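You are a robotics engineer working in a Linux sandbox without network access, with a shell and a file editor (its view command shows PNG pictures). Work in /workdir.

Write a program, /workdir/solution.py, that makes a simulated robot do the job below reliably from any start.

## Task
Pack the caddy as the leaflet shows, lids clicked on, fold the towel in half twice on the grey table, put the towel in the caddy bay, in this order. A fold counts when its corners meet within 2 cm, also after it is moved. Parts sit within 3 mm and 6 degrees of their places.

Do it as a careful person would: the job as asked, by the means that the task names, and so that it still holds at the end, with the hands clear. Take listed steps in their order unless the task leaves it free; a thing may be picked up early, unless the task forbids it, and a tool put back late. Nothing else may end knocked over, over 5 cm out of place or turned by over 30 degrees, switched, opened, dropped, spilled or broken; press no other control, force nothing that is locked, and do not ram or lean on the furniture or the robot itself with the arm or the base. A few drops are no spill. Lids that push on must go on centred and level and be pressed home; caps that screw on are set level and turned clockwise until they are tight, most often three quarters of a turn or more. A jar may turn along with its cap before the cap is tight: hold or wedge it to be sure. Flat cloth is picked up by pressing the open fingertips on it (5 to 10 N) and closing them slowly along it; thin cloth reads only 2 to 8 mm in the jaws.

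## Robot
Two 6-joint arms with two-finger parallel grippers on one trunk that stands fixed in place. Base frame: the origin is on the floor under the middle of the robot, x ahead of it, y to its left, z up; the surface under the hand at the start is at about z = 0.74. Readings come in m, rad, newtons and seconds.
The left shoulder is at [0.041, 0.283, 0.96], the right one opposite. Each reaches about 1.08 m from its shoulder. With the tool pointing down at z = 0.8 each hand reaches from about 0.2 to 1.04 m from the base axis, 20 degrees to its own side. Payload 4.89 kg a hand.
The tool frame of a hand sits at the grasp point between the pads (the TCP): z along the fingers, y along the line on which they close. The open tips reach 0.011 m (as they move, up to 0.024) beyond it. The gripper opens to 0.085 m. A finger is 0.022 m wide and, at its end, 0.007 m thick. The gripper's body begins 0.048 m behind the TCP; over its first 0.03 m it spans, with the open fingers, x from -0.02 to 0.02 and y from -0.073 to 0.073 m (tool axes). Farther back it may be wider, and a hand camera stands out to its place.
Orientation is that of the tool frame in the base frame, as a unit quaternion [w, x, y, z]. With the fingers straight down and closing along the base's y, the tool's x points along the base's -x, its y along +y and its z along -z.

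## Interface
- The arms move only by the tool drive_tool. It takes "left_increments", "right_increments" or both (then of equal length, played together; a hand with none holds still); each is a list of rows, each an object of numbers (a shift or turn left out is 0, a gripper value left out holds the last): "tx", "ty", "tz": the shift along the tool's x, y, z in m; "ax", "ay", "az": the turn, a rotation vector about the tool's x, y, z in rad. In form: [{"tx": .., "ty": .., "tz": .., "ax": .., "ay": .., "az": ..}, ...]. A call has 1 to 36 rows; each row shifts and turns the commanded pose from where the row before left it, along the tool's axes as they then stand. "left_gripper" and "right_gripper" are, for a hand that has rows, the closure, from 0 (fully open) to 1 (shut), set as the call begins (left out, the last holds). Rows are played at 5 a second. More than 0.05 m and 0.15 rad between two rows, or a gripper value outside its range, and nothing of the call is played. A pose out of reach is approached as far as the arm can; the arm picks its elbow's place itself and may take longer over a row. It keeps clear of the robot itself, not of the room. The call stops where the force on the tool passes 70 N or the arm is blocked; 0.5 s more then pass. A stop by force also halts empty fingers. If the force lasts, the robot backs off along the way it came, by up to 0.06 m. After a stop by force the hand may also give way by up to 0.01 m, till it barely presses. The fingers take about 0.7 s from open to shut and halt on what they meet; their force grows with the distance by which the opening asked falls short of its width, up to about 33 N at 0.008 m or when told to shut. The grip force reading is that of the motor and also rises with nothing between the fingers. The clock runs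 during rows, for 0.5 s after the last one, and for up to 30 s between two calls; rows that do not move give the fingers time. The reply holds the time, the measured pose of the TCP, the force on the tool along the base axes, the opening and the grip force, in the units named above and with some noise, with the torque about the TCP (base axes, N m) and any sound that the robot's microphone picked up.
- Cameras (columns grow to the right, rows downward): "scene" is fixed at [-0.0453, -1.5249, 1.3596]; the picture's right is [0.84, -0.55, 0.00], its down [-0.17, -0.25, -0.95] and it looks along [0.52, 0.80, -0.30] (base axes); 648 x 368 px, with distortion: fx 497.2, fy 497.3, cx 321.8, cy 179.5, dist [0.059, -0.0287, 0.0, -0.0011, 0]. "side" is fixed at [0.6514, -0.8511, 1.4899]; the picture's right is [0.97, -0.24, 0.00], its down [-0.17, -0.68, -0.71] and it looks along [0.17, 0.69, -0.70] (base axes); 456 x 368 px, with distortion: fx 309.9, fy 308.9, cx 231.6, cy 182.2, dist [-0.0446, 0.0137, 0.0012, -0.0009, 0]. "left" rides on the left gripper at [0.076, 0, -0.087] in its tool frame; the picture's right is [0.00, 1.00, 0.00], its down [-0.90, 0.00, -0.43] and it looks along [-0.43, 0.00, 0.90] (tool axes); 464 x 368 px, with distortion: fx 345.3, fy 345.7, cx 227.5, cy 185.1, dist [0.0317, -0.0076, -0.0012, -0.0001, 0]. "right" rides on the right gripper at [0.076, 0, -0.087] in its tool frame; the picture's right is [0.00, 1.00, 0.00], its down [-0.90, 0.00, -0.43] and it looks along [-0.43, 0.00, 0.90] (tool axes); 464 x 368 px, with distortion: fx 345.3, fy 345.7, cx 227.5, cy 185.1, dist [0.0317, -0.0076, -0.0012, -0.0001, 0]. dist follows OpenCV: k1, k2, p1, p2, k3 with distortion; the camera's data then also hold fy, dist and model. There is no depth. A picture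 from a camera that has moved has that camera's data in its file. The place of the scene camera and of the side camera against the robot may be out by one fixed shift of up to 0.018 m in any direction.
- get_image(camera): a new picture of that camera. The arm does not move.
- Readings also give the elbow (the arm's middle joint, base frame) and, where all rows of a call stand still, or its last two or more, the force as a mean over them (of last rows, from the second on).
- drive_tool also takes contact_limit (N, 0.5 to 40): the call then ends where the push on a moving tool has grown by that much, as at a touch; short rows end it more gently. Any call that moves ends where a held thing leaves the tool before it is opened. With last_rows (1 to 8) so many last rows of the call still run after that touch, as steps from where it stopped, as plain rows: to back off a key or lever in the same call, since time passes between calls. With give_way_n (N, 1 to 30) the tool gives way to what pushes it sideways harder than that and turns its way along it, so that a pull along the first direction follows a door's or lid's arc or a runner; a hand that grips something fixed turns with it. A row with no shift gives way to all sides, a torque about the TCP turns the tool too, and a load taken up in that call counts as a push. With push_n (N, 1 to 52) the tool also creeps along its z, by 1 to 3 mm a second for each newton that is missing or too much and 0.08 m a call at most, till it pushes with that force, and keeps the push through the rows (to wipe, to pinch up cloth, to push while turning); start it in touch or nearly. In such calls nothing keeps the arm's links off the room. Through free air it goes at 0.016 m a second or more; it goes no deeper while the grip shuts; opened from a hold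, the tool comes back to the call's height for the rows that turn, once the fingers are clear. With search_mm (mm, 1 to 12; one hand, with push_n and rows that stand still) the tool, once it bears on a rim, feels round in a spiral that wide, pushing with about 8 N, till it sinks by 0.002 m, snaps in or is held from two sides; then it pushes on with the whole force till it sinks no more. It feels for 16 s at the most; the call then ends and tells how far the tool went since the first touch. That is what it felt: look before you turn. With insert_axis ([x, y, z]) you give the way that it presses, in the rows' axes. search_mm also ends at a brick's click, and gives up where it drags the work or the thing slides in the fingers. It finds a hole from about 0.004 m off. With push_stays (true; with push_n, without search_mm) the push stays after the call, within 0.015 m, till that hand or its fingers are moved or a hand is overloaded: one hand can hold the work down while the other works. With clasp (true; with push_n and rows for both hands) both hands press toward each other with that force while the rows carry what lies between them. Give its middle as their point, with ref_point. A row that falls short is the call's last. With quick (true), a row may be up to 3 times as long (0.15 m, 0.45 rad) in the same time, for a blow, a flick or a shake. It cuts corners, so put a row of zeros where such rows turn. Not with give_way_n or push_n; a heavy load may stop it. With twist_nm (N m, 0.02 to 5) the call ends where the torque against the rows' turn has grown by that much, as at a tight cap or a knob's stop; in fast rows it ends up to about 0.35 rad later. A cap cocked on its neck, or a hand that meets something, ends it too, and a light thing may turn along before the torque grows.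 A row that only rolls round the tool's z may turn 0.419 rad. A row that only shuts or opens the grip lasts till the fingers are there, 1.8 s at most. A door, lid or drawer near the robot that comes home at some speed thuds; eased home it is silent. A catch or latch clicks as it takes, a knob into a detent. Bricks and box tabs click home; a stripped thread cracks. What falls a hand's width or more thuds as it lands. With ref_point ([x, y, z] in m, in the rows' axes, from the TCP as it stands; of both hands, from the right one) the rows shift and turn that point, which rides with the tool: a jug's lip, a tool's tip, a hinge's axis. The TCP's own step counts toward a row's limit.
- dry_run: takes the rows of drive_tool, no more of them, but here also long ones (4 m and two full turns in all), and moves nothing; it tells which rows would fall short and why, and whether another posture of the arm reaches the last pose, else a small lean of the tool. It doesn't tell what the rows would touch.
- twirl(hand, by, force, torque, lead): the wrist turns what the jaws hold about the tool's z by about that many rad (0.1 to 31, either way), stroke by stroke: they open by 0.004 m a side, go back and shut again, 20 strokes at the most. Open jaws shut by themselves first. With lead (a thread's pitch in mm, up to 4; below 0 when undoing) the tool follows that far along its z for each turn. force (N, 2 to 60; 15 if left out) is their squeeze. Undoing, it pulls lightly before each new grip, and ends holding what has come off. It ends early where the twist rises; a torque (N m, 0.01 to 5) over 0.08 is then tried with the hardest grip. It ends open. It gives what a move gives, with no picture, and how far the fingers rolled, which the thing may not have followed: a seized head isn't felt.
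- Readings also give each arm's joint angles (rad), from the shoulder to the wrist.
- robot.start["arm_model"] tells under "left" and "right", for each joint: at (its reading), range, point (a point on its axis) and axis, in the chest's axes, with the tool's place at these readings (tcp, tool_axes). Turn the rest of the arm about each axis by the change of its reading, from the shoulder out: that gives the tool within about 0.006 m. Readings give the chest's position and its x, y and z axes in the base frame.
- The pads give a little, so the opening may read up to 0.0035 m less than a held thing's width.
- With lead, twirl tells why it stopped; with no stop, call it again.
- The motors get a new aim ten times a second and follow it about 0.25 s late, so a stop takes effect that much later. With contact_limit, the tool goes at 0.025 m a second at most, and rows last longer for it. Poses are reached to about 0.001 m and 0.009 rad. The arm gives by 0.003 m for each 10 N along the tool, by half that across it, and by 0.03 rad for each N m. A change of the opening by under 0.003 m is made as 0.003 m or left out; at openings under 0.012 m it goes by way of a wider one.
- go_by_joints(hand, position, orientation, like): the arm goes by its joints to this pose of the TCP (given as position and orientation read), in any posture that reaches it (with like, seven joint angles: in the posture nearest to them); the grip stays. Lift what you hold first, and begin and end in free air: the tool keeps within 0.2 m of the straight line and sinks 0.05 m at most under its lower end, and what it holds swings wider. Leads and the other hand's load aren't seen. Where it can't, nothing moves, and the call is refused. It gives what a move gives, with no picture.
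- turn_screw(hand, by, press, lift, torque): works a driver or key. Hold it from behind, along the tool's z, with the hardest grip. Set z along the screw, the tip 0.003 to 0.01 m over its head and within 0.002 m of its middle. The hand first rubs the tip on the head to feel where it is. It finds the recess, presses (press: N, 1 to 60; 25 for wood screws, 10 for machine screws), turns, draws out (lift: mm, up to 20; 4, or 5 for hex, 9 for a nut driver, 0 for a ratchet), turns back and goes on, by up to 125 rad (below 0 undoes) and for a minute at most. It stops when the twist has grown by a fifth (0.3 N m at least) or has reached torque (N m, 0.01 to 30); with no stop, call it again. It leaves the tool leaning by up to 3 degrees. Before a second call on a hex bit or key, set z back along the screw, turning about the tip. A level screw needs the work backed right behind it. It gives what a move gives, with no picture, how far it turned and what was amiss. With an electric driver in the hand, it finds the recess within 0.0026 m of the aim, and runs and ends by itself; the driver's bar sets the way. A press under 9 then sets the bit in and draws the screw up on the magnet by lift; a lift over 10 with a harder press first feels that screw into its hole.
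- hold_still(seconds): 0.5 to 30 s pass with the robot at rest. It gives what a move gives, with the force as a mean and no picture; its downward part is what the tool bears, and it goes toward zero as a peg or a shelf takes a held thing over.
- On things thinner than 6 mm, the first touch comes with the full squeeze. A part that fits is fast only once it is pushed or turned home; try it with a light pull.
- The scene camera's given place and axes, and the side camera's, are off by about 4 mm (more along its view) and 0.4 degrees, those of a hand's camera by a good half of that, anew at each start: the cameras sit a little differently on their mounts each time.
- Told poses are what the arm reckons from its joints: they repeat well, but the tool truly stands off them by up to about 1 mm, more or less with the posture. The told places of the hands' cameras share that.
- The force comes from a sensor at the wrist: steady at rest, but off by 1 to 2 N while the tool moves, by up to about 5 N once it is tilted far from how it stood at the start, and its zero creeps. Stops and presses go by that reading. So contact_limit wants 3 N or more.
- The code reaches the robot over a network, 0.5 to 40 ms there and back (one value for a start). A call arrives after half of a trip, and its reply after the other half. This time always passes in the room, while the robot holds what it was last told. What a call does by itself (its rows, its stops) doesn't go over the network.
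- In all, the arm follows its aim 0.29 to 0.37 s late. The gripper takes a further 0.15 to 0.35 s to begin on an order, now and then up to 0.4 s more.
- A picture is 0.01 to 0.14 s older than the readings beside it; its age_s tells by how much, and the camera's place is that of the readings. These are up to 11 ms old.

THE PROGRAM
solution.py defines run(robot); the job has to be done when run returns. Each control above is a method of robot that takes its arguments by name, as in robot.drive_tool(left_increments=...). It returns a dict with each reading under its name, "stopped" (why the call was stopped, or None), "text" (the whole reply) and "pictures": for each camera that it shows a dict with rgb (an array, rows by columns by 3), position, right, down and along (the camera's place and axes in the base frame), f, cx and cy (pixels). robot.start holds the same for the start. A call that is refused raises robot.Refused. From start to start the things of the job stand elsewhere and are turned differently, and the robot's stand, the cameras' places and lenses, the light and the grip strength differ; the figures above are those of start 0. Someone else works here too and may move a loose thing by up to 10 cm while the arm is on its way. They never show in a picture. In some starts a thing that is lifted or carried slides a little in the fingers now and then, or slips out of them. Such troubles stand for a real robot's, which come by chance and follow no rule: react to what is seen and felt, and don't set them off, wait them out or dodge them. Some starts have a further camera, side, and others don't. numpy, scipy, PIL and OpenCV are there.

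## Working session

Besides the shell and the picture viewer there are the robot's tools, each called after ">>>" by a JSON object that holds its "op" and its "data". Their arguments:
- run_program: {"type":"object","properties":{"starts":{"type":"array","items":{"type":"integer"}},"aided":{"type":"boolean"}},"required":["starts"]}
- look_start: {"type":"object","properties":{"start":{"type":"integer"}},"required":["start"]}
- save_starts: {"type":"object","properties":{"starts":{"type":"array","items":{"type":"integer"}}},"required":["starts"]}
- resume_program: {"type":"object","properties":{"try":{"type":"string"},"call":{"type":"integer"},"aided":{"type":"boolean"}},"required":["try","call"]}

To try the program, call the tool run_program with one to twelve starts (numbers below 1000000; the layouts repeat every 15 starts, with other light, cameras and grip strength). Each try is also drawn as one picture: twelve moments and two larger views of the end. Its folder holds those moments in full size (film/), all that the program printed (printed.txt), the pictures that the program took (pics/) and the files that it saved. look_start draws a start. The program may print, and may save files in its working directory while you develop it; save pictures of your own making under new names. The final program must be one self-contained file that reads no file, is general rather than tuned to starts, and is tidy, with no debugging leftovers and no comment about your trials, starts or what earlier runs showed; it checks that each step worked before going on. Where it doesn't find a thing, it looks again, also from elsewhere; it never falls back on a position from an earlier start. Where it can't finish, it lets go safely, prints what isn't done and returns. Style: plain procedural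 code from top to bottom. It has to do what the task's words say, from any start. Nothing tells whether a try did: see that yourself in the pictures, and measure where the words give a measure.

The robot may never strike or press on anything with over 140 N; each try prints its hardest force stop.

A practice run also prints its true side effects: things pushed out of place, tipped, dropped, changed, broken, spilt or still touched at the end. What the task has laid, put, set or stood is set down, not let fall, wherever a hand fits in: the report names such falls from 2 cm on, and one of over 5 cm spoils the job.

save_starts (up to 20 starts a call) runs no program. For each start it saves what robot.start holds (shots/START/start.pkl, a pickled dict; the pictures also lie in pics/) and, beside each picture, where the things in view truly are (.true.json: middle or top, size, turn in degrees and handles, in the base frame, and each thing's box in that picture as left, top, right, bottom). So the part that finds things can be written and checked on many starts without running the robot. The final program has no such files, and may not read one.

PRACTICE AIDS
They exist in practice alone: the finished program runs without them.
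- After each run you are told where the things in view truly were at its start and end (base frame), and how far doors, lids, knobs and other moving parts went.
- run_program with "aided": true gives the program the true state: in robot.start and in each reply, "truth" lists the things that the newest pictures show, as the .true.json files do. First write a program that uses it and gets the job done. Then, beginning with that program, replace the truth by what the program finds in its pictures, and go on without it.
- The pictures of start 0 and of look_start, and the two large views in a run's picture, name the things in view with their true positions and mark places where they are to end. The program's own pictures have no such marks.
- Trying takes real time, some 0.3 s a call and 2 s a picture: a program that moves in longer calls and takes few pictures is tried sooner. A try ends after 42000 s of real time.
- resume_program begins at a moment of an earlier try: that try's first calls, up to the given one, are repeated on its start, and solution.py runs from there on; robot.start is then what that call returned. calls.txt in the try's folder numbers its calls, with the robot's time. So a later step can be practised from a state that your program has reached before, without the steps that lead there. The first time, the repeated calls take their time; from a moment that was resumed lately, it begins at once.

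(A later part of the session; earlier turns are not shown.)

>>> {"op": "run_program", "data": {"starts": [132,133,134,135,136,137,138,139,140,141,142,143]}}

```text
start 132: the program ran to its end; ended at 808 s after 443 calls; force stops 0; side effects: none; picture: runs/026_start132/film.png
truly, at the start (base frame, m): training caddy middle [0.761, -0.395, 0.77], turned -84.0 degrees; caddy divider middle [0.965, -0.224, 0.782], turned -90.0 degrees; caddy divider middle [0.965, -0.26, 0.782], turned -90.0 degrees; caddy divider middle [0.965, -0.296, 0.782], turned -90.0 degrees; black stopwatch middle [0.972, -0.38, 0.75], turned -154.0 degrees; sports bottle middle [0.725, -0.128, 0.81], turned -108.0 degrees; sports bottle middle [0.799, -0.015, 0.81], turned 115.0 degrees; sports bottle middle [1.038, -0.076, 0.81], turned 89.0 degrees; sports bottle middle [0.92, -0.006, 0.81], turned 98.0 degrees; bottle lid middle [0.878, 0.157, 0.757], turned -149.0 degrees; bottle lid middle [0.732, 0.133, 0.757], turned -67.0 degrees; bottle lid middle [0.675, -0.007, 0.757], turned -171.0 degrees; bottle lid middle [0.897, -0.099, 0.757], turned 44.0 degrees; towel middle [0.859, 0.318, 0.756], its own corners [[0.93, 0.416, 0.743], [0.938, 0.256, 0.743], [0.853, 0.263, 0.773], [0.692, 0.411, 0.743]], 41% lying open; grey table top [0.945, -0.025, 0.74], turned -90.0 degrees; caddy bay top [0.724, -0.372, 0.744], turned -84.0 degrees
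truly, at the end (base frame, m): training caddy middle [0.76, -0.392, 0.77], turned -84.0 degrees; caddy divider middle [0.844, -0.287, 0.782], turned -84.0 degrees; caddy divider middle [0.851, -0.355, 0.782], turned -84.0 degrees; caddy divider middle [0.859, -0.422, 0.782], turned -84.0 degrees; black stopwatch middle [0.716, -0.533, 0.754], turned -84.0 degrees; sports bottle middle [0.841, -0.254, 0.814], turned -115.0 degrees; sports bottle middle [0.847, -0.321, 0.814], turned 102.0 degrees; sports bottle middle [0.855, -0.388, 0.814], turned 83.0 degrees; sports bottle middle [0.861, -0.455, 0.814], turned 86.0 degrees; bottle lid middle [0.841, -0.254, 0.889], turned -174.0 degrees; bottle lid middle [0.847, -0.321, 0.889], turned -92.0 degrees; bottle lid middle [0.855, -0.388, 0.889], turned 176.0 degrees; bottle lid middle [0.861, -0.455, 0.889], turned 37.0 degrees; towel middle [0.732, -0.371, 0.757], its own corners [[0.79, -0.477, 0.76], [0.794, -0.473, 0.755], [0.791, -0.471, 0.747], [0.788, -0.466, 0.775]], 25% lying open; grey table top [0.945, -0.025, 0.74], turned -90.0 degrees; caddy bay top [0.723, -0.369, 0.744], turned -84.0 degrees
Trying again: the stopwatch doesn't lie right in its pocket

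start 133: the program ran to its end; ended at 755 s after 407 calls; force stops 0; side effects: none; picture: runs/026_start133/film.png
truly, at the start (base frame, m): training caddy middle [0.767, -0.477, 0.77], turned -89.0 degrees; caddy divider middle [0.965, -0.424, 0.782], turned -90.0 degrees; caddy divider middle [0.965, -0.46, 0.782], turned -90.0 degrees; caddy divider middle [0.965, -0.496, 0.782], turned -90.0 degrees; black stopwatch middle [0.902, -0.708, 0.75], turned 11.0 degrees; sports bottle middle [0.904, -0.064, 0.81], turned 96.0 degrees; sports bottle middle [0.861, -0.235, 0.81], turned -55.0 degrees; sports bottle middle [0.701, -0.241, 0.81], turned 72.0 degrees; sports bottle middle [0.947, -0.193, 0.81], turned -88.0 degrees; bottle lid middle [0.777, -0.143, 0.757], turned 144.0 degrees; bottle lid middle [0.98, -0.276, 0.757], turned -65.0 degrees; bottle lid middle [0.669, -0.055, 0.757], turned -155.0 degrees; bottle lid middle [0.802, -0.037, 0.757], turned -94.0 degrees; towel middle [0.823, 0.186, 0.758], its own corners [[0.888, 0.278, 0.743], [0.902, 0.121, 0.743], [0.806, 0.122, 0.809], [0.656, 0.267, 0.743]], 39% lying open; grey table top [0.945, -0.225, 0.74], turned -90.0 degrees; caddy bay top [0.732, -0.45, 0.744], turned -89.0 degrees
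truly, at the end (base frame, m): training caddy middle [0.764, -0.477, 0.77], turned -89.0 degrees; caddy divider middle [0.857, -0.38, 0.782], turned -89.0 degrees; caddy divider middle [0.858, -0.449, 0.782], turned -89.0 degrees; caddy divider middle [0.859, -0.516, 0.782], turned -89.0 degrees; black stopwatch middle [0.707, -0.615, 0.754], turned -90.0 degrees; sports bottle middle [0.858, -0.347, 0.814], turned 83.0 degrees; sports bottle middle [0.859, -0.415, 0.814], turned -56.0 degrees; sports bottle middle [0.858, -0.482, 0.814], turned 70.0 degrees; sports bottle middle [0.859, -0.549, 0.814], turned -93.0 degrees; bottle lid middle [0.858, -0.347, 0.889], turned 136.0 degrees; bottle lid middle [0.859, -0.415, 0.889], turned -63.0 degrees; bottle lid middle [0.858, -0.482, 0.889], turned -175.0 degrees; bottle lid middle [0.859, -0.549, 0.889], turned -112.0 degrees; towel middle [0.742, -0.446, 0.758], its own corners [[0.787, -0.555, 0.758], [0.792, -0.551, 0.753], [0.791, -0.553, 0.747], [0.788, -0.548, 0.777]], 25% lying open; grey table top [0.945, -0.225, 0.74], turned -90.0 degrees; caddy bay top [0.73, -0.45, 0.744], turned -89.0 degrees

start 134: the program ran to its end; ended at 1258 s after 604 calls; force stops 0; side effects: tc bottle orange is still touched; picture: runs/026_start134/film.png
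truly, at the start (base frame, m): training caddy middle [0.757, -0.336, 0.77], turned -88.0 degrees; caddy divider middle [0.965, -0.274, 0.782], turned -90.0 degrees; caddy divider middle [0.965, -0.31, 0.782], turned -90.0 degrees; caddy divider middle [0.965, -0.346, 0.782], turned -90.0 degrees; black stopwatch middle [0.973, -0.444, 0.75], turned 143.0 degrees; sports bottle middle [1.017, -0.046, 0.81], turned -141.0 degrees; sports bottle middle [0.729, -0.088, 0.81], turned -31.0 degrees; sports bottle middle [0.828, -0.101, 0.81], turned 156.0 degrees; sports bottle middle [0.698, 0.025, 0.81], turned 102.0 degrees; bottle lid middle [0.998, 0.133, 0.757], turned 96.0 degrees; bottle lid middle [0.965, -0.192, 0.757], turned 130.0 degrees; bottle lid middle [0.908, 0.124, 0.757], turned 125.0 degrees; bottle lid middle [0.823, 0.002, 0.757], turned -69.0 degrees; towel middle [0.798, 0.34, 0.756], its own corners [[0.865, 0.443, 0.743], [0.878, 0.291, 0.742], [0.72, 0.183, 0.743], [0.653, 0.434, 0.743]], 41% lying open; grey table top [0.945, -0.075, 0.74], turned -90.0 degrees; caddy bay top [0.723, -0.31, 0.744], turned -88.0 degrees
truly, at the end (base frame, m): training caddy middle [0.756, -0.337, 0.77], turned -88.0 degrees; caddy divider middle [0.848, -0.239, 0.782], turned -88.0 degrees; caddy divider middle [0.85, -0.307, 0.782], turned -88.0 degrees; caddy divider middle [0.852, -0.375, 0.782], turned -88.0 degrees; black stopwatch middle [0.973, -0.444, 0.75], turned 143.0 degrees; sports bottle middle [0.848, -0.205, 0.814], turned -153.0 degrees; sports bottle middle [0.848, -0.271, 0.814], turned -45.0 degrees; sports bottle middle [0.853, -0.342, 0.814], turned -69.0 degrees; sports bottle middle [0.18, 0.035, 0.117], turned -112.0 degrees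; bottle lid middle [0.998, 0.133, 0.757], turned 96.0 degrees; bottle lid middle [0.965, -0.192, 0.757], turned 130.0 degrees; bottle lid middle [0.908, 0.124, 0.757], turned 125.0 degrees; bottle lid middle [0.831, 0.001, 0.757], turned -69.0 degrees; towel middle [0.798, 0.34, 0.756], its own corners [[0.865, 0.443, 0.743], [0.878, 0.291, 0.742], [0.72, 0.183, 0.743], [0.653, 0.434, 0.743]], 41% lying open; grey table top [0.945, -0.075, 0.74], turned -90.0 degrees; caddy bay top [0.721, -0.311, 0.744], turned -88.0 degrees
Trying again: the green bottle slipped out of the fingers
Trying again: the green bottle slipped out of the fingers
Trying again: can't find the orange bottle
Trying again: can't find the orange bottle
Trying again: can't find the orange bottle
Trying again: can't find the orange bottle
Trying again: can't find the orange bottle
Stopped: gave up after several tries
Not done: putting in the bottles; clicking the lids on; putting in the stopwatch; folding the towel and laying it in the bay

start 135: the program ran to its end; ended at 1484 s after 807 calls; force stops 0; side effects: none; picture: runs/026_start135/film.png
truly, at the start (base frame, m): training caddy middle [0.761, -0.401, 0.77], turned -96.0 degrees; caddy divider middle [0.965, -0.324, 0.782], turned -90.0 degrees; caddy divider middle [0.965, -0.36, 0.782], turned -90.0 degrees; caddy divider middle [0.965, -0.396, 0.782], turned -90.0 degrees; black stopwatch middle [0.979, -0.491, 0.75], turned 51.0 degrees; sports bottle middle [0.974, -0.049, 0.81], turned -85.0 degrees; sports bottle middle [0.888, 0.075, 0.81], turned -27.0 degrees; sports bottle middle [0.688, -0.097, 0.81], turned 63.0 degrees; sports bottle middle [0.865, -0.153, 0.81], turned 165.0 degrees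; bottle lid middle [0.695, 0.067, 0.757], turned -177.0 degrees; bottle lid middle [0.953, -0.162, 0.757], turned 137.0 degrees; bottle lid middle [0.793, 0.036, 0.757], turned -35.0 degrees; bottle lid middle [0.786, -0.068, 0.757], turned 29.0 degrees; towel middle [0.829, 0.267, 0.755], its own corners [[0.889, 0.351, 0.743], [0.908, 0.199, 0.743], [0.805, 0.199, 0.796], [0.671, 0.371, 0.743]], 42% lying open; grey table top [0.945, -0.125, 0.74], turned -90.0 degrees; caddy bay top [0.73, -0.37, 0.744], turned -96.0 degrees
truly, at the end (base frame, m): training caddy middle [0.668, -0.513, 0.77], turned -71.0 degrees; caddy divider middle [0.727, -0.392, 0.782], turned -71.0 degrees; caddy divider middle [0.748, -0.456, 0.782], turned -71.0 degrees; caddy divider middle [0.771, -0.52, 0.782], turned -71.0 degrees; black stopwatch middle [0.657, -0.662, 0.754], turned -70.0 degrees; sports bottle middle [0.714, -0.359, 0.814], turned -81.0 degrees; sports bottle middle [0.737, -0.425, 0.814], turned -32.0 degrees; sports bottle middle [0.759, -0.49, 0.814], turned 65.0 degrees; sports bottle middle [0.781, -0.553, 0.814], turned -89.0 degrees; bottle lid middle [0.714, -0.359, 0.889], turned 174.0 degrees; bottle lid middle [0.737, -0.425, 0.889], turned 147.0 degrees; bottle lid middle [0.759, -0.49, 0.889], turned -37.0 degrees; bottle lid middle [0.781, -0.553, 0.889], turned 32.0 degrees; towel middle [0.638, -0.495, 0.758], its own corners [[0.717, -0.585, 0.759], [0.712, -0.582, 0.752], [0.716, -0.583, 0.747], [0.715, -0.576, 0.775]], 25% lying open; grey table top [0.945, -0.125, 0.74], turned -90.0 degrees; caddy bay top [0.627, -0.499, 0.744], turned -71.0 degrees
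Trying again: the grey divider slipped out of the fingers
Trying again: the divider sticks in its slot
Trying again: the divider doesn't enter its slot
Trying again: the orange bottle slipped out of the fingers
Trying again: the orange bottle slipped out of the fingers

start 136: the program ran to its end; ended at 1199 s after 614 calls; force stops 0; side effects: none; picture: runs/026_start136/film.png
truly, at the start (base frame, m): training caddy middle [0.761, -0.446, 0.77], turned -94.0 degrees; caddy divider middle [0.965, -0.374, 0.782], turned -90.0 degrees; caddy divider middle [0.965, -0.41, 0.782], turned -90.0 degrees; caddy divider middle [0.965, -0.446, 0.782], turned -90.0 degrees; black stopwatch middle [0.991, -0.564, 0.75], turned 61.0 degrees; sports bottle middle [1.068, 0.045, 0.81], turned -91.0 degrees; sports bottle middle [1.016, -0.297, 0.81], turned 11.0 degrees; sports bottle middle [0.755, 0.022, 0.81], turned 39.0 degrees; sports bottle middle [0.969, -0.03, 0.81], turned -19.0 degrees; bottle lid middle [0.688, -0.177, 0.757], turned 40.0 degrees; bottle lid middle [0.868, -0.135, 0.757], turned -15.0 degrees; bottle lid middle [0.775, -0.079, 0.757], turned 149.0 degrees; bottle lid middle [0.83, -0.22, 0.757], turned -128.0 degrees; towel middle [0.798, 0.245, 0.756], its own corners [[0.873, 0.335, 0.746], [0.881, 0.179, 0.743], [0.746, 0.131, 0.762], [0.642, 0.351, 0.743]], 42% lying open; grey table top [0.945, -0.175, 0.74], turned -90.0 degrees; caddy bay top [0.73, -0.416, 0.744], turned -94.0 degrees
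truly, at the end (base frame, m): training caddy middle [0.76, -0.446, 0.77], turned -95.0 degrees; caddy divider middle [0.862, -0.358, 0.782], turned -95.0 degrees; caddy divider middle [0.858, -0.425, 0.782], turned -95.0 degrees; caddy divider middle [0.851, -0.494, 0.782], turned -95.0 degrees; black stopwatch middle [0.69, -0.576, 0.754], turned -95.0 degrees; sports bottle middle [0.865, -0.325, 0.814], turned -115.0 degrees; sports bottle middle [0.859, -0.392, 0.814], turned 7.0 degrees; sports bottle middle [0.854, -0.46, 0.814], turned 12.0 degrees; sports bottle middle [0.85, -0.529, 0.814], turned -40.0 degrees; bottle lid middle [0.865, -0.325, 0.889], turned 26.0 degrees; bottle lid middle [0.859, -0.392, 0.889], turned -30.0 degrees; bottle lid middle [0.854, -0.46, 0.889], turned 129.0 degrees; bottle lid middle [0.85, -0.529, 0.889], turned -92.0 degrees; towel middle [0.735, -0.414, 0.757], its own corners [[0.775, -0.526, 0.753], [0.78, -0.523, 0.758], [0.776, -0.522, 0.771], [0.779, -0.523, 0.749]], 26% lying open; grey table top [0.945, -0.175, 0.74], turned -90.0 degrees; caddy bay top [0.729, -0.415, 0.744], turned -95.0 degrees
Trying again: the towel's corners don't meet

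start 137: the program ran to its end; ended at 751 s after 400 calls; force stops 0; side effects: none; picture: runs/026_start137/film.png
truly, at the start (base frame, m): training caddy middle [0.769, -0.433, 0.77], turned -94.0 degrees; caddy divider middle [0.965, -0.324, 0.782], turned -90.0 degrees; caddy divider middle [0.965, -0.36, 0.782], turned -90.0 degrees; caddy divider middle [0.965, -0.396, 0.782], turned -90.0 degrees; black stopwatch middle [0.969, -0.593, 0.75], turned -96.0 degrees; sports bottle middle [0.823, 0.06, 0.81], turned 23.0 degrees; sports bottle middle [0.989, -0.079, 0.81], turned 21.0 degrees; sports bottle middle [0.656, -0.04, 0.81], turned -32.0 degrees; sports bottle middle [1.054, 0.056, 0.81], turned 107.0 degrees; bottle lid middle [0.668, 0.045, 0.757], turned 158.0 degrees; bottle lid middle [0.77, -0.057, 0.757], turned -74.0 degrees; bottle lid middle [0.918, -0.171, 0.757], turned -143.0 degrees; bottle lid middle [0.69, -0.134, 0.757], turned -141.0 degrees; towel middle [0.854, 0.268, 0.756], its own corners [[0.921, 0.364, 0.743], [0.934, 0.206, 0.743], [0.834, 0.229, 0.787], [0.688, 0.36, 0.743]], 41% lying open; grey table top [0.945, -0.125, 0.74], turned -90.0 degrees; caddy bay top [0.737, -0.403, 0.744], turned -94.0 degrees
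truly, at the end (base frame, m): training caddy middle [0.768, -0.433, 0.77], turned -94.0 degrees; caddy divider middle [0.869, -0.345, 0.782], turned -94.0 degrees; caddy divider middle [0.864, -0.413, 0.782], turned -94.0 degrees; caddy divider middle [0.859, -0.48, 0.782], turned -95.0 degrees; black stopwatch middle [0.698, -0.564, 0.754], turned -94.0 degrees; sports bottle middle [0.871, -0.31, 0.814], turned -5.0 degrees; sports bottle middle [0.867, -0.378, 0.814], turned 5.0 degrees; sports bottle middle [0.861, -0.446, 0.814], turned -58.0 degrees; sports bottle middle [0.856, -0.514, 0.814], turned 81.0 degrees; bottle lid middle [0.871, -0.31, 0.889], turned 125.0 degrees; bottle lid middle [0.867, -0.378, 0.889], turned -96.0 degrees; bottle lid middle [0.861, -0.446, 0.889], turned -156.0 degrees; bottle lid middle [0.856, -0.514, 0.889], turned -158.0 degrees; towel middle [0.747, -0.401, 0.757], its own corners [[0.778, -0.515, 0.758], [0.787, -0.514, 0.753], [0.792, -0.511, 0.747], [0.782, -0.506, 0.776]], 25% lying open; grey table top [0.945, -0.125, 0.74], turned -90.0 degrees; caddy bay top [0.736, -0.403, 0.744], turned -94.0 degrees

start 138: the program ran to its end; ended at 860 s after 463 calls; force stops 0; side effects: none; picture: runs/026_start138/film.png
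truly, at the start (base frame, m): training caddy middle [0.77, -0.474, 0.77], turned -87.0 degrees; caddy divider middle [0.965, -0.374, 0.782], turned -90.0 degrees; caddy divider middle [0.965, -0.41, 0.782], turned -90.0 degrees; caddy divider middle [0.965, -0.446, 0.782], turned -90.0 degrees; black stopwatch middle [0.973, -0.536, 0.75], turned 9.0 degrees; sports bottle middle [0.858, -0.229, 0.81], turned 112.0 degrees; sports bottle middle [1.034, 0.133, 0.81], turned 106.0 degrees; sports bottle middle [0.951, -0.066, 0.81], turned -102.0 degrees; sports bottle middle [0.956, -0.201, 0.81], turned -54.0 degrees; bottle lid middle [0.831, -0.035, 0.757], turned -54.0 degrees; bottle lid middle [0.725, -0.146, 0.757], turned -106.0 degrees; bottle lid middle [0.737, -0.227, 0.757], turned -169.0 degrees; bottle lid middle [0.691, -0.051, 0.757], turned -165.0 degrees; towel middle [0.816, 0.234, 0.756], its own corners [[0.887, 0.331, 0.744], [0.895, 0.172, 0.743], [0.808, 0.181, 0.785], [0.65, 0.316, 0.743]], 40% lying open; grey table top [0.945, -0.175, 0.74], turned -90.0 degrees; caddy bay top [0.735, -0.448, 0.744], turned -87.0 degrees
truly, at the end (base frame, m): training caddy middle [0.771, -0.473, 0.77], turned -87.0 degrees; caddy divider middle [0.862, -0.374, 0.782], turned -87.0 degrees; caddy divider middle [0.864, -0.441, 0.782], turned -87.0 degrees; caddy divider middle [0.867, -0.509, 0.782], turned -87.0 degrees; black stopwatch middle [0.718, -0.611, 0.754], turned -88.0 degrees; sports bottle middle [0.86, -0.339, 0.814], turned 110.0 degrees; sports bottle middle [0.862, -0.408, 0.814], turned 77.0 degrees; sports bottle middle [0.866, -0.476, 0.814], turned -114.0 degrees; sports bottle middle [0.869, -0.543, 0.814], turned -56.0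 degrees; bottle lid middle [0.86, -0.339, 0.889], turned -70.0 degrees; bottle lid middle [0.862, -0.408, 0.889], turned -115.0 degrees; bottle lid middle [0.866, -0.476, 0.889], turned -141.0 degrees; bottle lid middle [0.869, -0.543, 0.889], turned 180.0 degrees; towel middle [0.747, -0.442, 0.757], its own corners [[0.794, -0.551, 0.76], [0.802, -0.548, 0.756], [0.805, -0.548, 0.747], [0.795, -0.54, 0.776]], 25% lying open; grey table top [0.945, -0.175, 0.74], turned -90.0 degrees; caddy bay top [0.735, -0.448, 0.744], turned -87.0 degrees

start 139: the program ran to its end; ended at 755 s after 414 calls; force stops 0; side effects: none; picture: runs/026_start139/film.png
truly, at the start (base frame, m): training caddy middle [0.77, -0.477, 0.77], turned -90.0 degrees; caddy divider middle [0.965, -0.424, 0.782], turned -90.0 degrees; caddy divider middle [0.965, -0.46, 0.782], turned -90.0 degrees; caddy divider middle [0.965, -0.496, 0.782], turned -90.0 degrees; black stopwatch middle [0.901, -0.753, 0.75], turned -17.0 degrees; sports bottle middle [0.914, -0.261, 0.81], turned -102.0 degrees; sports bottle middle [0.927, 0.035, 0.81], turned -37.0 degrees; sports bottle middle [1.006, -0.257, 0.81], turned 91.0 degrees; sports bottle middle [0.946, -0.064, 0.81], turned 97.0 degrees; bottle lid middle [0.69, -0.228, 0.757], turned 74.0 degrees; bottle lid middle [0.664, -0.039, 0.757], turned -147.0 degrees; bottle lid middle [0.849, -0.073, 0.757], turned -64.0 degrees; bottle lid middle [0.798, -0.2, 0.757], turned 117.0 degrees; towel middle [0.789, 0.164, 0.756], its own corners [[0.856, 0.259, 0.744], [0.876, 0.1, 0.743], [0.751, 0.115, 0.81], [0.619, 0.256, 0.743]], 42% lying open; caddy bay top [0.736, -0.449, 0.744], turned -90.0 degrees
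truly, at the end (base frame, m): training caddy middle [0.769, -0.476, 0.77], turned -90.0 degrees; caddy divider middle [0.865, -0.381, 0.782], turned -90.0 degrees; caddy divider middle [0.864, -0.449, 0.782], turned -90.0 degrees; caddy divider middle [0.864, -0.517, 0.782], turned -90.0 degrees; black stopwatch middle [0.71, -0.612, 0.754], turned -90.0 degrees; sports bottle middle [0.864, -0.347, 0.814], turned -105.0 degrees; sports bottle middle [0.865, -0.414, 0.814], turned -63.0 degrees; sports bottle middle [0.865, -0.485, 0.814], turned 85.0 degrees; sports bottle middle [0.864, -0.552, 0.814], turned 82.0 degrees; bottle lid middle [0.864, -0.347, 0.889], turned 70.0 degrees; bottle lid middle [0.865, -0.414, 0.889], turned -168.0 degrees; bottle lid middle [0.865, -0.485, 0.889], turned -78.0 degrees; bottle lid middle [0.864, -0.552, 0.889], turned 111.0 degrees; towel middle [0.745, -0.445, 0.757], its own corners [[0.792, -0.556, 0.761], [0.789, -0.555, 0.754], [0.79, -0.554, 0.747], [0.789, -0.55, 0.774]], 25% lying open; caddy bay top [0.735, -0.449, 0.744], turned -90.0 degrees

start 140: the program ran to its end; ended at 864 s after 478 calls; force stops 0; side effects: none; picture: runs/026_start140/film.png
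truly, at the start (base frame, m): training caddy middle [0.775, -0.338, 0.77], turned -90.0 degrees; caddy divider middle [0.965, -0.274, 0.782], turned -90.0 degrees; caddy divider middle [0.965, -0.31, 0.782], turned -90.0 degrees; caddy divider middle [0.965, -0.346, 0.782], turned -90.0 degrees; black stopwatch middle [0.81, -0.577, 0.75], turned 104.0 degrees; sports bottle middle [0.992, -0.093, 0.81], turned -69.0 degrees; sports bottle middle [0.966, 0.038, 0.81], turned -141.0 degrees; sports bottle middle [0.867, -0.088, 0.81], turned 94.0 degrees; sports bottle middle [0.706, -0.121, 0.81], turned 110.0 degrees; bottle lid middle [0.917, 0.169, 0.757], turned -11.0 degrees; bottle lid middle [0.67, 0.022, 0.757], turned 123.0 degrees; bottle lid middle [0.837, 0.047, 0.757], turned -20.0 degrees; bottle lid middle [0.78, -0.032, 0.757], turned 0.0 degrees; towel middle [0.795, 0.348, 0.756], its own corners [[0.863, 0.45, 0.744], [0.872, 0.287, 0.743], [0.744, 0.201, 0.743], [0.622, 0.431, 0.743]], 44% lying open; grey table top [0.945, -0.075, 0.74], turned -90.0 degrees; caddy bay top [0.741, -0.31, 0.744], turned -90.0 degrees
truly, at the end (base frame, m): training caddy middle [0.773, -0.338, 0.77], turned -90.0 degrees; caddy divider middle [0.867, -0.242, 0.782], turned -90.0 degrees; caddy divider middle [0.868, -0.31, 0.782], turned -90.0 degrees; caddy divider middle [0.868, -0.378, 0.782], turned -90.0 degrees; black stopwatch middle [0.712, -0.475, 0.754], turned -90.0 degrees; sports bottle middle [0.869, -0.209, 0.814], turned -81.0 degrees; sports bottle middle [0.868, -0.278, 0.814], turned -161.0 degrees; sports bottle middle [0.868, -0.344, 0.814], turned 80.0 degrees; sports bottle middle [0.868, -0.412, 0.814], turned 95.0 degrees; bottle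 lid middle [0.869, -0.209, 0.889], turned -42.0 degrees; bottle lid middle [0.868, -0.278, 0.889], turned 98.0 degrees; bottle lid middle [0.868, -0.344, 0.889], turned -43.0 degrees; bottle lid middle [0.868, -0.412, 0.889], turned -21.0 degrees; towel middle [0.746, -0.31, 0.758], its own corners [[0.799, -0.413, 0.772], [0.801, -0.412, 0.747], [0.796, -0.415, 0.752], [0.796, -0.419, 0.761]], 26% lying open; grey table top [0.945, -0.075, 0.74], turned -90.0 degrees; caddy bay top [0.739, -0.31, 0.744], turned -90.0 degrees

start 141: the program ran to its end; ended at 759 s after 416 calls; force stops 0; side effects: none; picture: runs/026_start141/film.png
truly, at the start (base frame, m): training caddy middle [0.772, -0.347, 0.77], turned -94.0 degrees; caddy divider middle [0.965, -0.274, 0.782], turned -90.0 degrees; caddy divider middle [0.965, -0.31, 0.782], turned -90.0 degrees; caddy divider middle [0.965, -0.346, 0.782], turned -90.0 degrees; black stopwatch middle [0.953, -0.589, 0.75], turned -2.0 degrees; sports bottle middle [1.012, 0.07, 0.81], turned -44.0 degrees; sports bottle middle [0.914, -0.092, 0.81], turned 47.0 degrees; sports bottle middle [0.979, -0.201, 0.81], turned 172.0 degrees; sports bottle middle [0.688, 0.011, 0.81], turned 40.0 degrees; bottle lid middle [0.724, 0.115, 0.757], turned -177.0 degrees; bottle lid middle [0.793, -0.117, 0.757], turned -37.0 degrees; bottle lid middle [0.775, -0.014, 0.757], turned 73.0 degrees; bottle lid middle [0.676, -0.087, 0.757], turned -128.0 degrees; towel middle [0.806, 0.33, 0.756], its own corners [[0.876, 0.425, 0.743], [0.89, 0.268, 0.742], [0.762, 0.206, 0.76], [0.638, 0.425, 0.743]], 43% lying open; grey table top [0.945, -0.075, 0.74], turned -90.0 degrees; caddy bay top [0.74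, -0.318, 0.744], turned -94.0 degrees
truly, at the end (base frame, m): training caddy middle [0.771, -0.347, 0.77], turned -93.0 degrees; caddy divider middle [0.871, -0.257, 0.782], turned -93.0 degrees; caddy divider middle [0.868, -0.325, 0.782], turned -93.0 degrees; caddy divider middle [0.863, -0.393, 0.782], turned -94.0 degrees; black stopwatch middle [0.704, -0.479, 0.754], turned -94.0 degrees; sports bottle middle [0.872, -0.224, 0.814], turned -74.0 degrees; sports bottle middle [0.87, -0.292, 0.814], turned 33.0 degrees; sports bottle middle [0.865, -0.361, 0.814], turned 164.0 degrees; sports bottle middle [0.86, -0.428, 0.814], turned 15.0 degrees; bottle lid middle [0.872, -0.224, 0.889], turned 151.0 degrees; bottle lid middle [0.87, -0.292, 0.889], turned -68.0 degrees; bottle lid middle [0.865, -0.361, 0.889], turned 48.0 degrees; bottle lid middle [0.86, -0.428, 0.889], turned -148.0 degrees; towel middle [0.75, -0.319, 0.758], its own corners [[0.789, -0.434, 0.76], [0.793, -0.429, 0.754], [0.795, -0.425, 0.747], [0.788, -0.424, 0.777]], 25% lying open; grey table top [0.945, -0.075, 0.74], turned -90.0 degrees; caddy bay top [0.739, -0.317, 0.744], turned -93.0 degrees
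Trying again: the orange bottle slipped out of the fingers

start 142: the program ran to its end; ended at 731 s after 409 calls; force stops 0; side effects: none; picture: runs/026_start142/film.png
truly, at the start (base frame, m): training caddy middle [0.775, -0.387, 0.77], turned -90.0 degrees; caddy divider middle [0.965, -0.324, 0.782], turned -90.0 degrees; caddy divider middle [0.965, -0.36, 0.782], turned -90.0 degrees; caddy divider middle [0.965, -0.396, 0.782], turned -90.0 degrees; black stopwatch middle [0.981, -0.551, 0.75], turned 24.0 degrees; sports bottle middle [0.862, -0.067, 0.81], turned -95.0 degrees; sports bottle middle [0.851, 0.055, 0.81], turned 44.0 degrees; sports bottle middle [0.785, -0.167, 0.81], turned -14.0 degrees; sports bottle middle [1.007, -0.167, 0.81], turned -51.0 degrees; bottle lid middle [0.705, -0.159, 0.757], turned 174.0 degrees; bottle lid middle [0.972, -0.04, 0.757], turned 36.0 degrees; bottle lid middle [0.725, 0.085, 0.757], turned 111.0 degrees; bottle lid middle [0.721, -0.075, 0.757], turned -37.0 degrees; towel middle [0.804, 0.278, 0.756], its own corners [[0.889, 0.358, 0.743], [0.885, 0.196, 0.743], [0.785, 0.249, 0.786], [0.656, 0.398, 0.743]], 39% lying open; grey table top [0.945, -0.125, 0.74], turned -90.0 degrees; caddy bay top [0.741, -0.36, 0.744], turned -90.0 degrees
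truly, at the end (base frame, m): training caddy middle [0.772, -0.387, 0.77], turned -90.0 degrees; caddy divider middle [0.867, -0.292, 0.782], turned -90.0 degrees; caddy divider middle [0.867, -0.36, 0.782], turned -90.0 degrees; caddy divider middle [0.867, -0.428, 0.782], turned -90.0 degrees; black stopwatch middle [0.711, -0.524, 0.754], turned -90.0 degrees; sports bottle middle [0.866, -0.257, 0.814], turned -110.0 degrees; sports bottle middle [0.867, -0.326, 0.814], turned 21.0 degrees; sports bottle middle [0.868, -0.394, 0.814], turned -24.0 degrees; sports bottle middle [0.868, -0.461, 0.814], turned -58.0 degrees; bottle lid middle [0.866, -0.257, 0.889], turned 130.0 degrees; bottle lid middle [0.867, -0.326, 0.889], turned 20.0 degrees; bottle lid middle [0.868, -0.394, 0.889], turned 83.0 degrees; bottle lid middle [0.868, -0.461, 0.889], turned -54.0 degrees; towel middle [0.745, -0.362, 0.758], its own corners [[0.793, -0.473, 0.759], [0.793, -0.469, 0.753], [0.798, -0.465, 0.747], [0.793, -0.464, 0.775]], 26% lying open; grey table top [0.945, -0.125, 0.74], turned -90.0 degrees; caddy bay top [0.738, -0.36, 0.744], turned -90.0 degrees

start 143: the program ran to its end; ended at 969 s after 515 calls; force stops 0; side effects: none; picture: runs/026_start143/film.png
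truly, at the start (base frame, m): training caddy middle [0.758, -0.419, 0.77], turned -94.0 degrees; caddy divider middle [0.965, -0.374, 0.782], turned -90.0 degrees; caddy divider middle [0.965, -0.41, 0.782], turned -90.0 degrees; caddy divider middle [0.965, -0.446, 0.782], turned -90.0 degrees; black stopwatch middle [0.969, -0.577, 0.75], turned -159.0 degrees; sports bottle middle [1.054, -0.116, 0.81], turned 69.0 degrees; sports bottle middle [0.78, -0.168, 0.81], turned 89.0 degrees; sports bottle middle [0.988, -0.225, 0.81], turned -112.0 degrees; sports bottle middle [0.814, 0.048, 0.81], turned -127.0 degrees; bottle lid middle [1.032, -0.007, 0.757], turned 54.0 degrees; bottle lid middle [0.912, -0.074, 0.757], turned 152.0 degrees; bottle lid middle [0.712, -0.089, 0.757], turned -63.0 degrees; bottle lid middle [0.657, -0.198, 0.757], turned 25.0 degrees; towel middle [0.79, 0.216, 0.757], its own corners [[0.853, 0.314, 0.743], [0.873, 0.16, 0.742], [0.771, 0.122, 0.783], [0.618, 0.298, 0.743]], 41% lying open; grey table top [0.945, -0.175, 0.74], turned -90.0 degrees; caddy bay top [0.726, -0.39, 0.744], turned -94.0 degrees
truly, at the end (base frame, m): training caddy middle [0.757, -0.419, 0.77], turned -94.0 degrees; caddy divider middle [0.858, -0.331, 0.782], turned -94.0 degrees; caddy divider middle [0.854, -0.398, 0.782], turned -94.0 degrees; caddy divider middle [0.848, -0.466, 0.782], turned -94.0 degrees; black stopwatch middle [0.687, -0.552, 0.754], turned -94.0 degrees; sports bottle middle [0.86, -0.296, 0.814], turned 57.0 degrees; sports bottle middle [0.855, -0.366, 0.814], turned 85.0 degrees; sports bottle middle [0.85, -0.433, 0.814], turned -113.0 degrees; sports bottle middle [0.845, -0.499, 0.814], turned -154.0 degrees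; bottle lid middle [0.86, -0.296, 0.889], turned 33.0 degrees; bottle lid middle [0.855, -0.366, 0.889], turned 135.0 degrees; bottle lid middle [0.85, -0.433, 0.889], turned -84.0 degrees; bottle lid middle [0.845, -0.499, 0.889], turned -47.0 degrees; towel middle [0.734, -0.393, 0.756], its own corners [[0.772, -0.495, 0.772], [0.781, -0.5, 0.747], [0.775, -0.506, 0.752], [0.772, -0.504, 0.765]], 26% lying open; grey table top [0.945, -0.175, 0.74], turned -90.0 degrees; caddy bay top [0.725, -0.389, 0.744], turned -94.0 degrees
Trying again: the yellow bottle slipped out of the fingers
```

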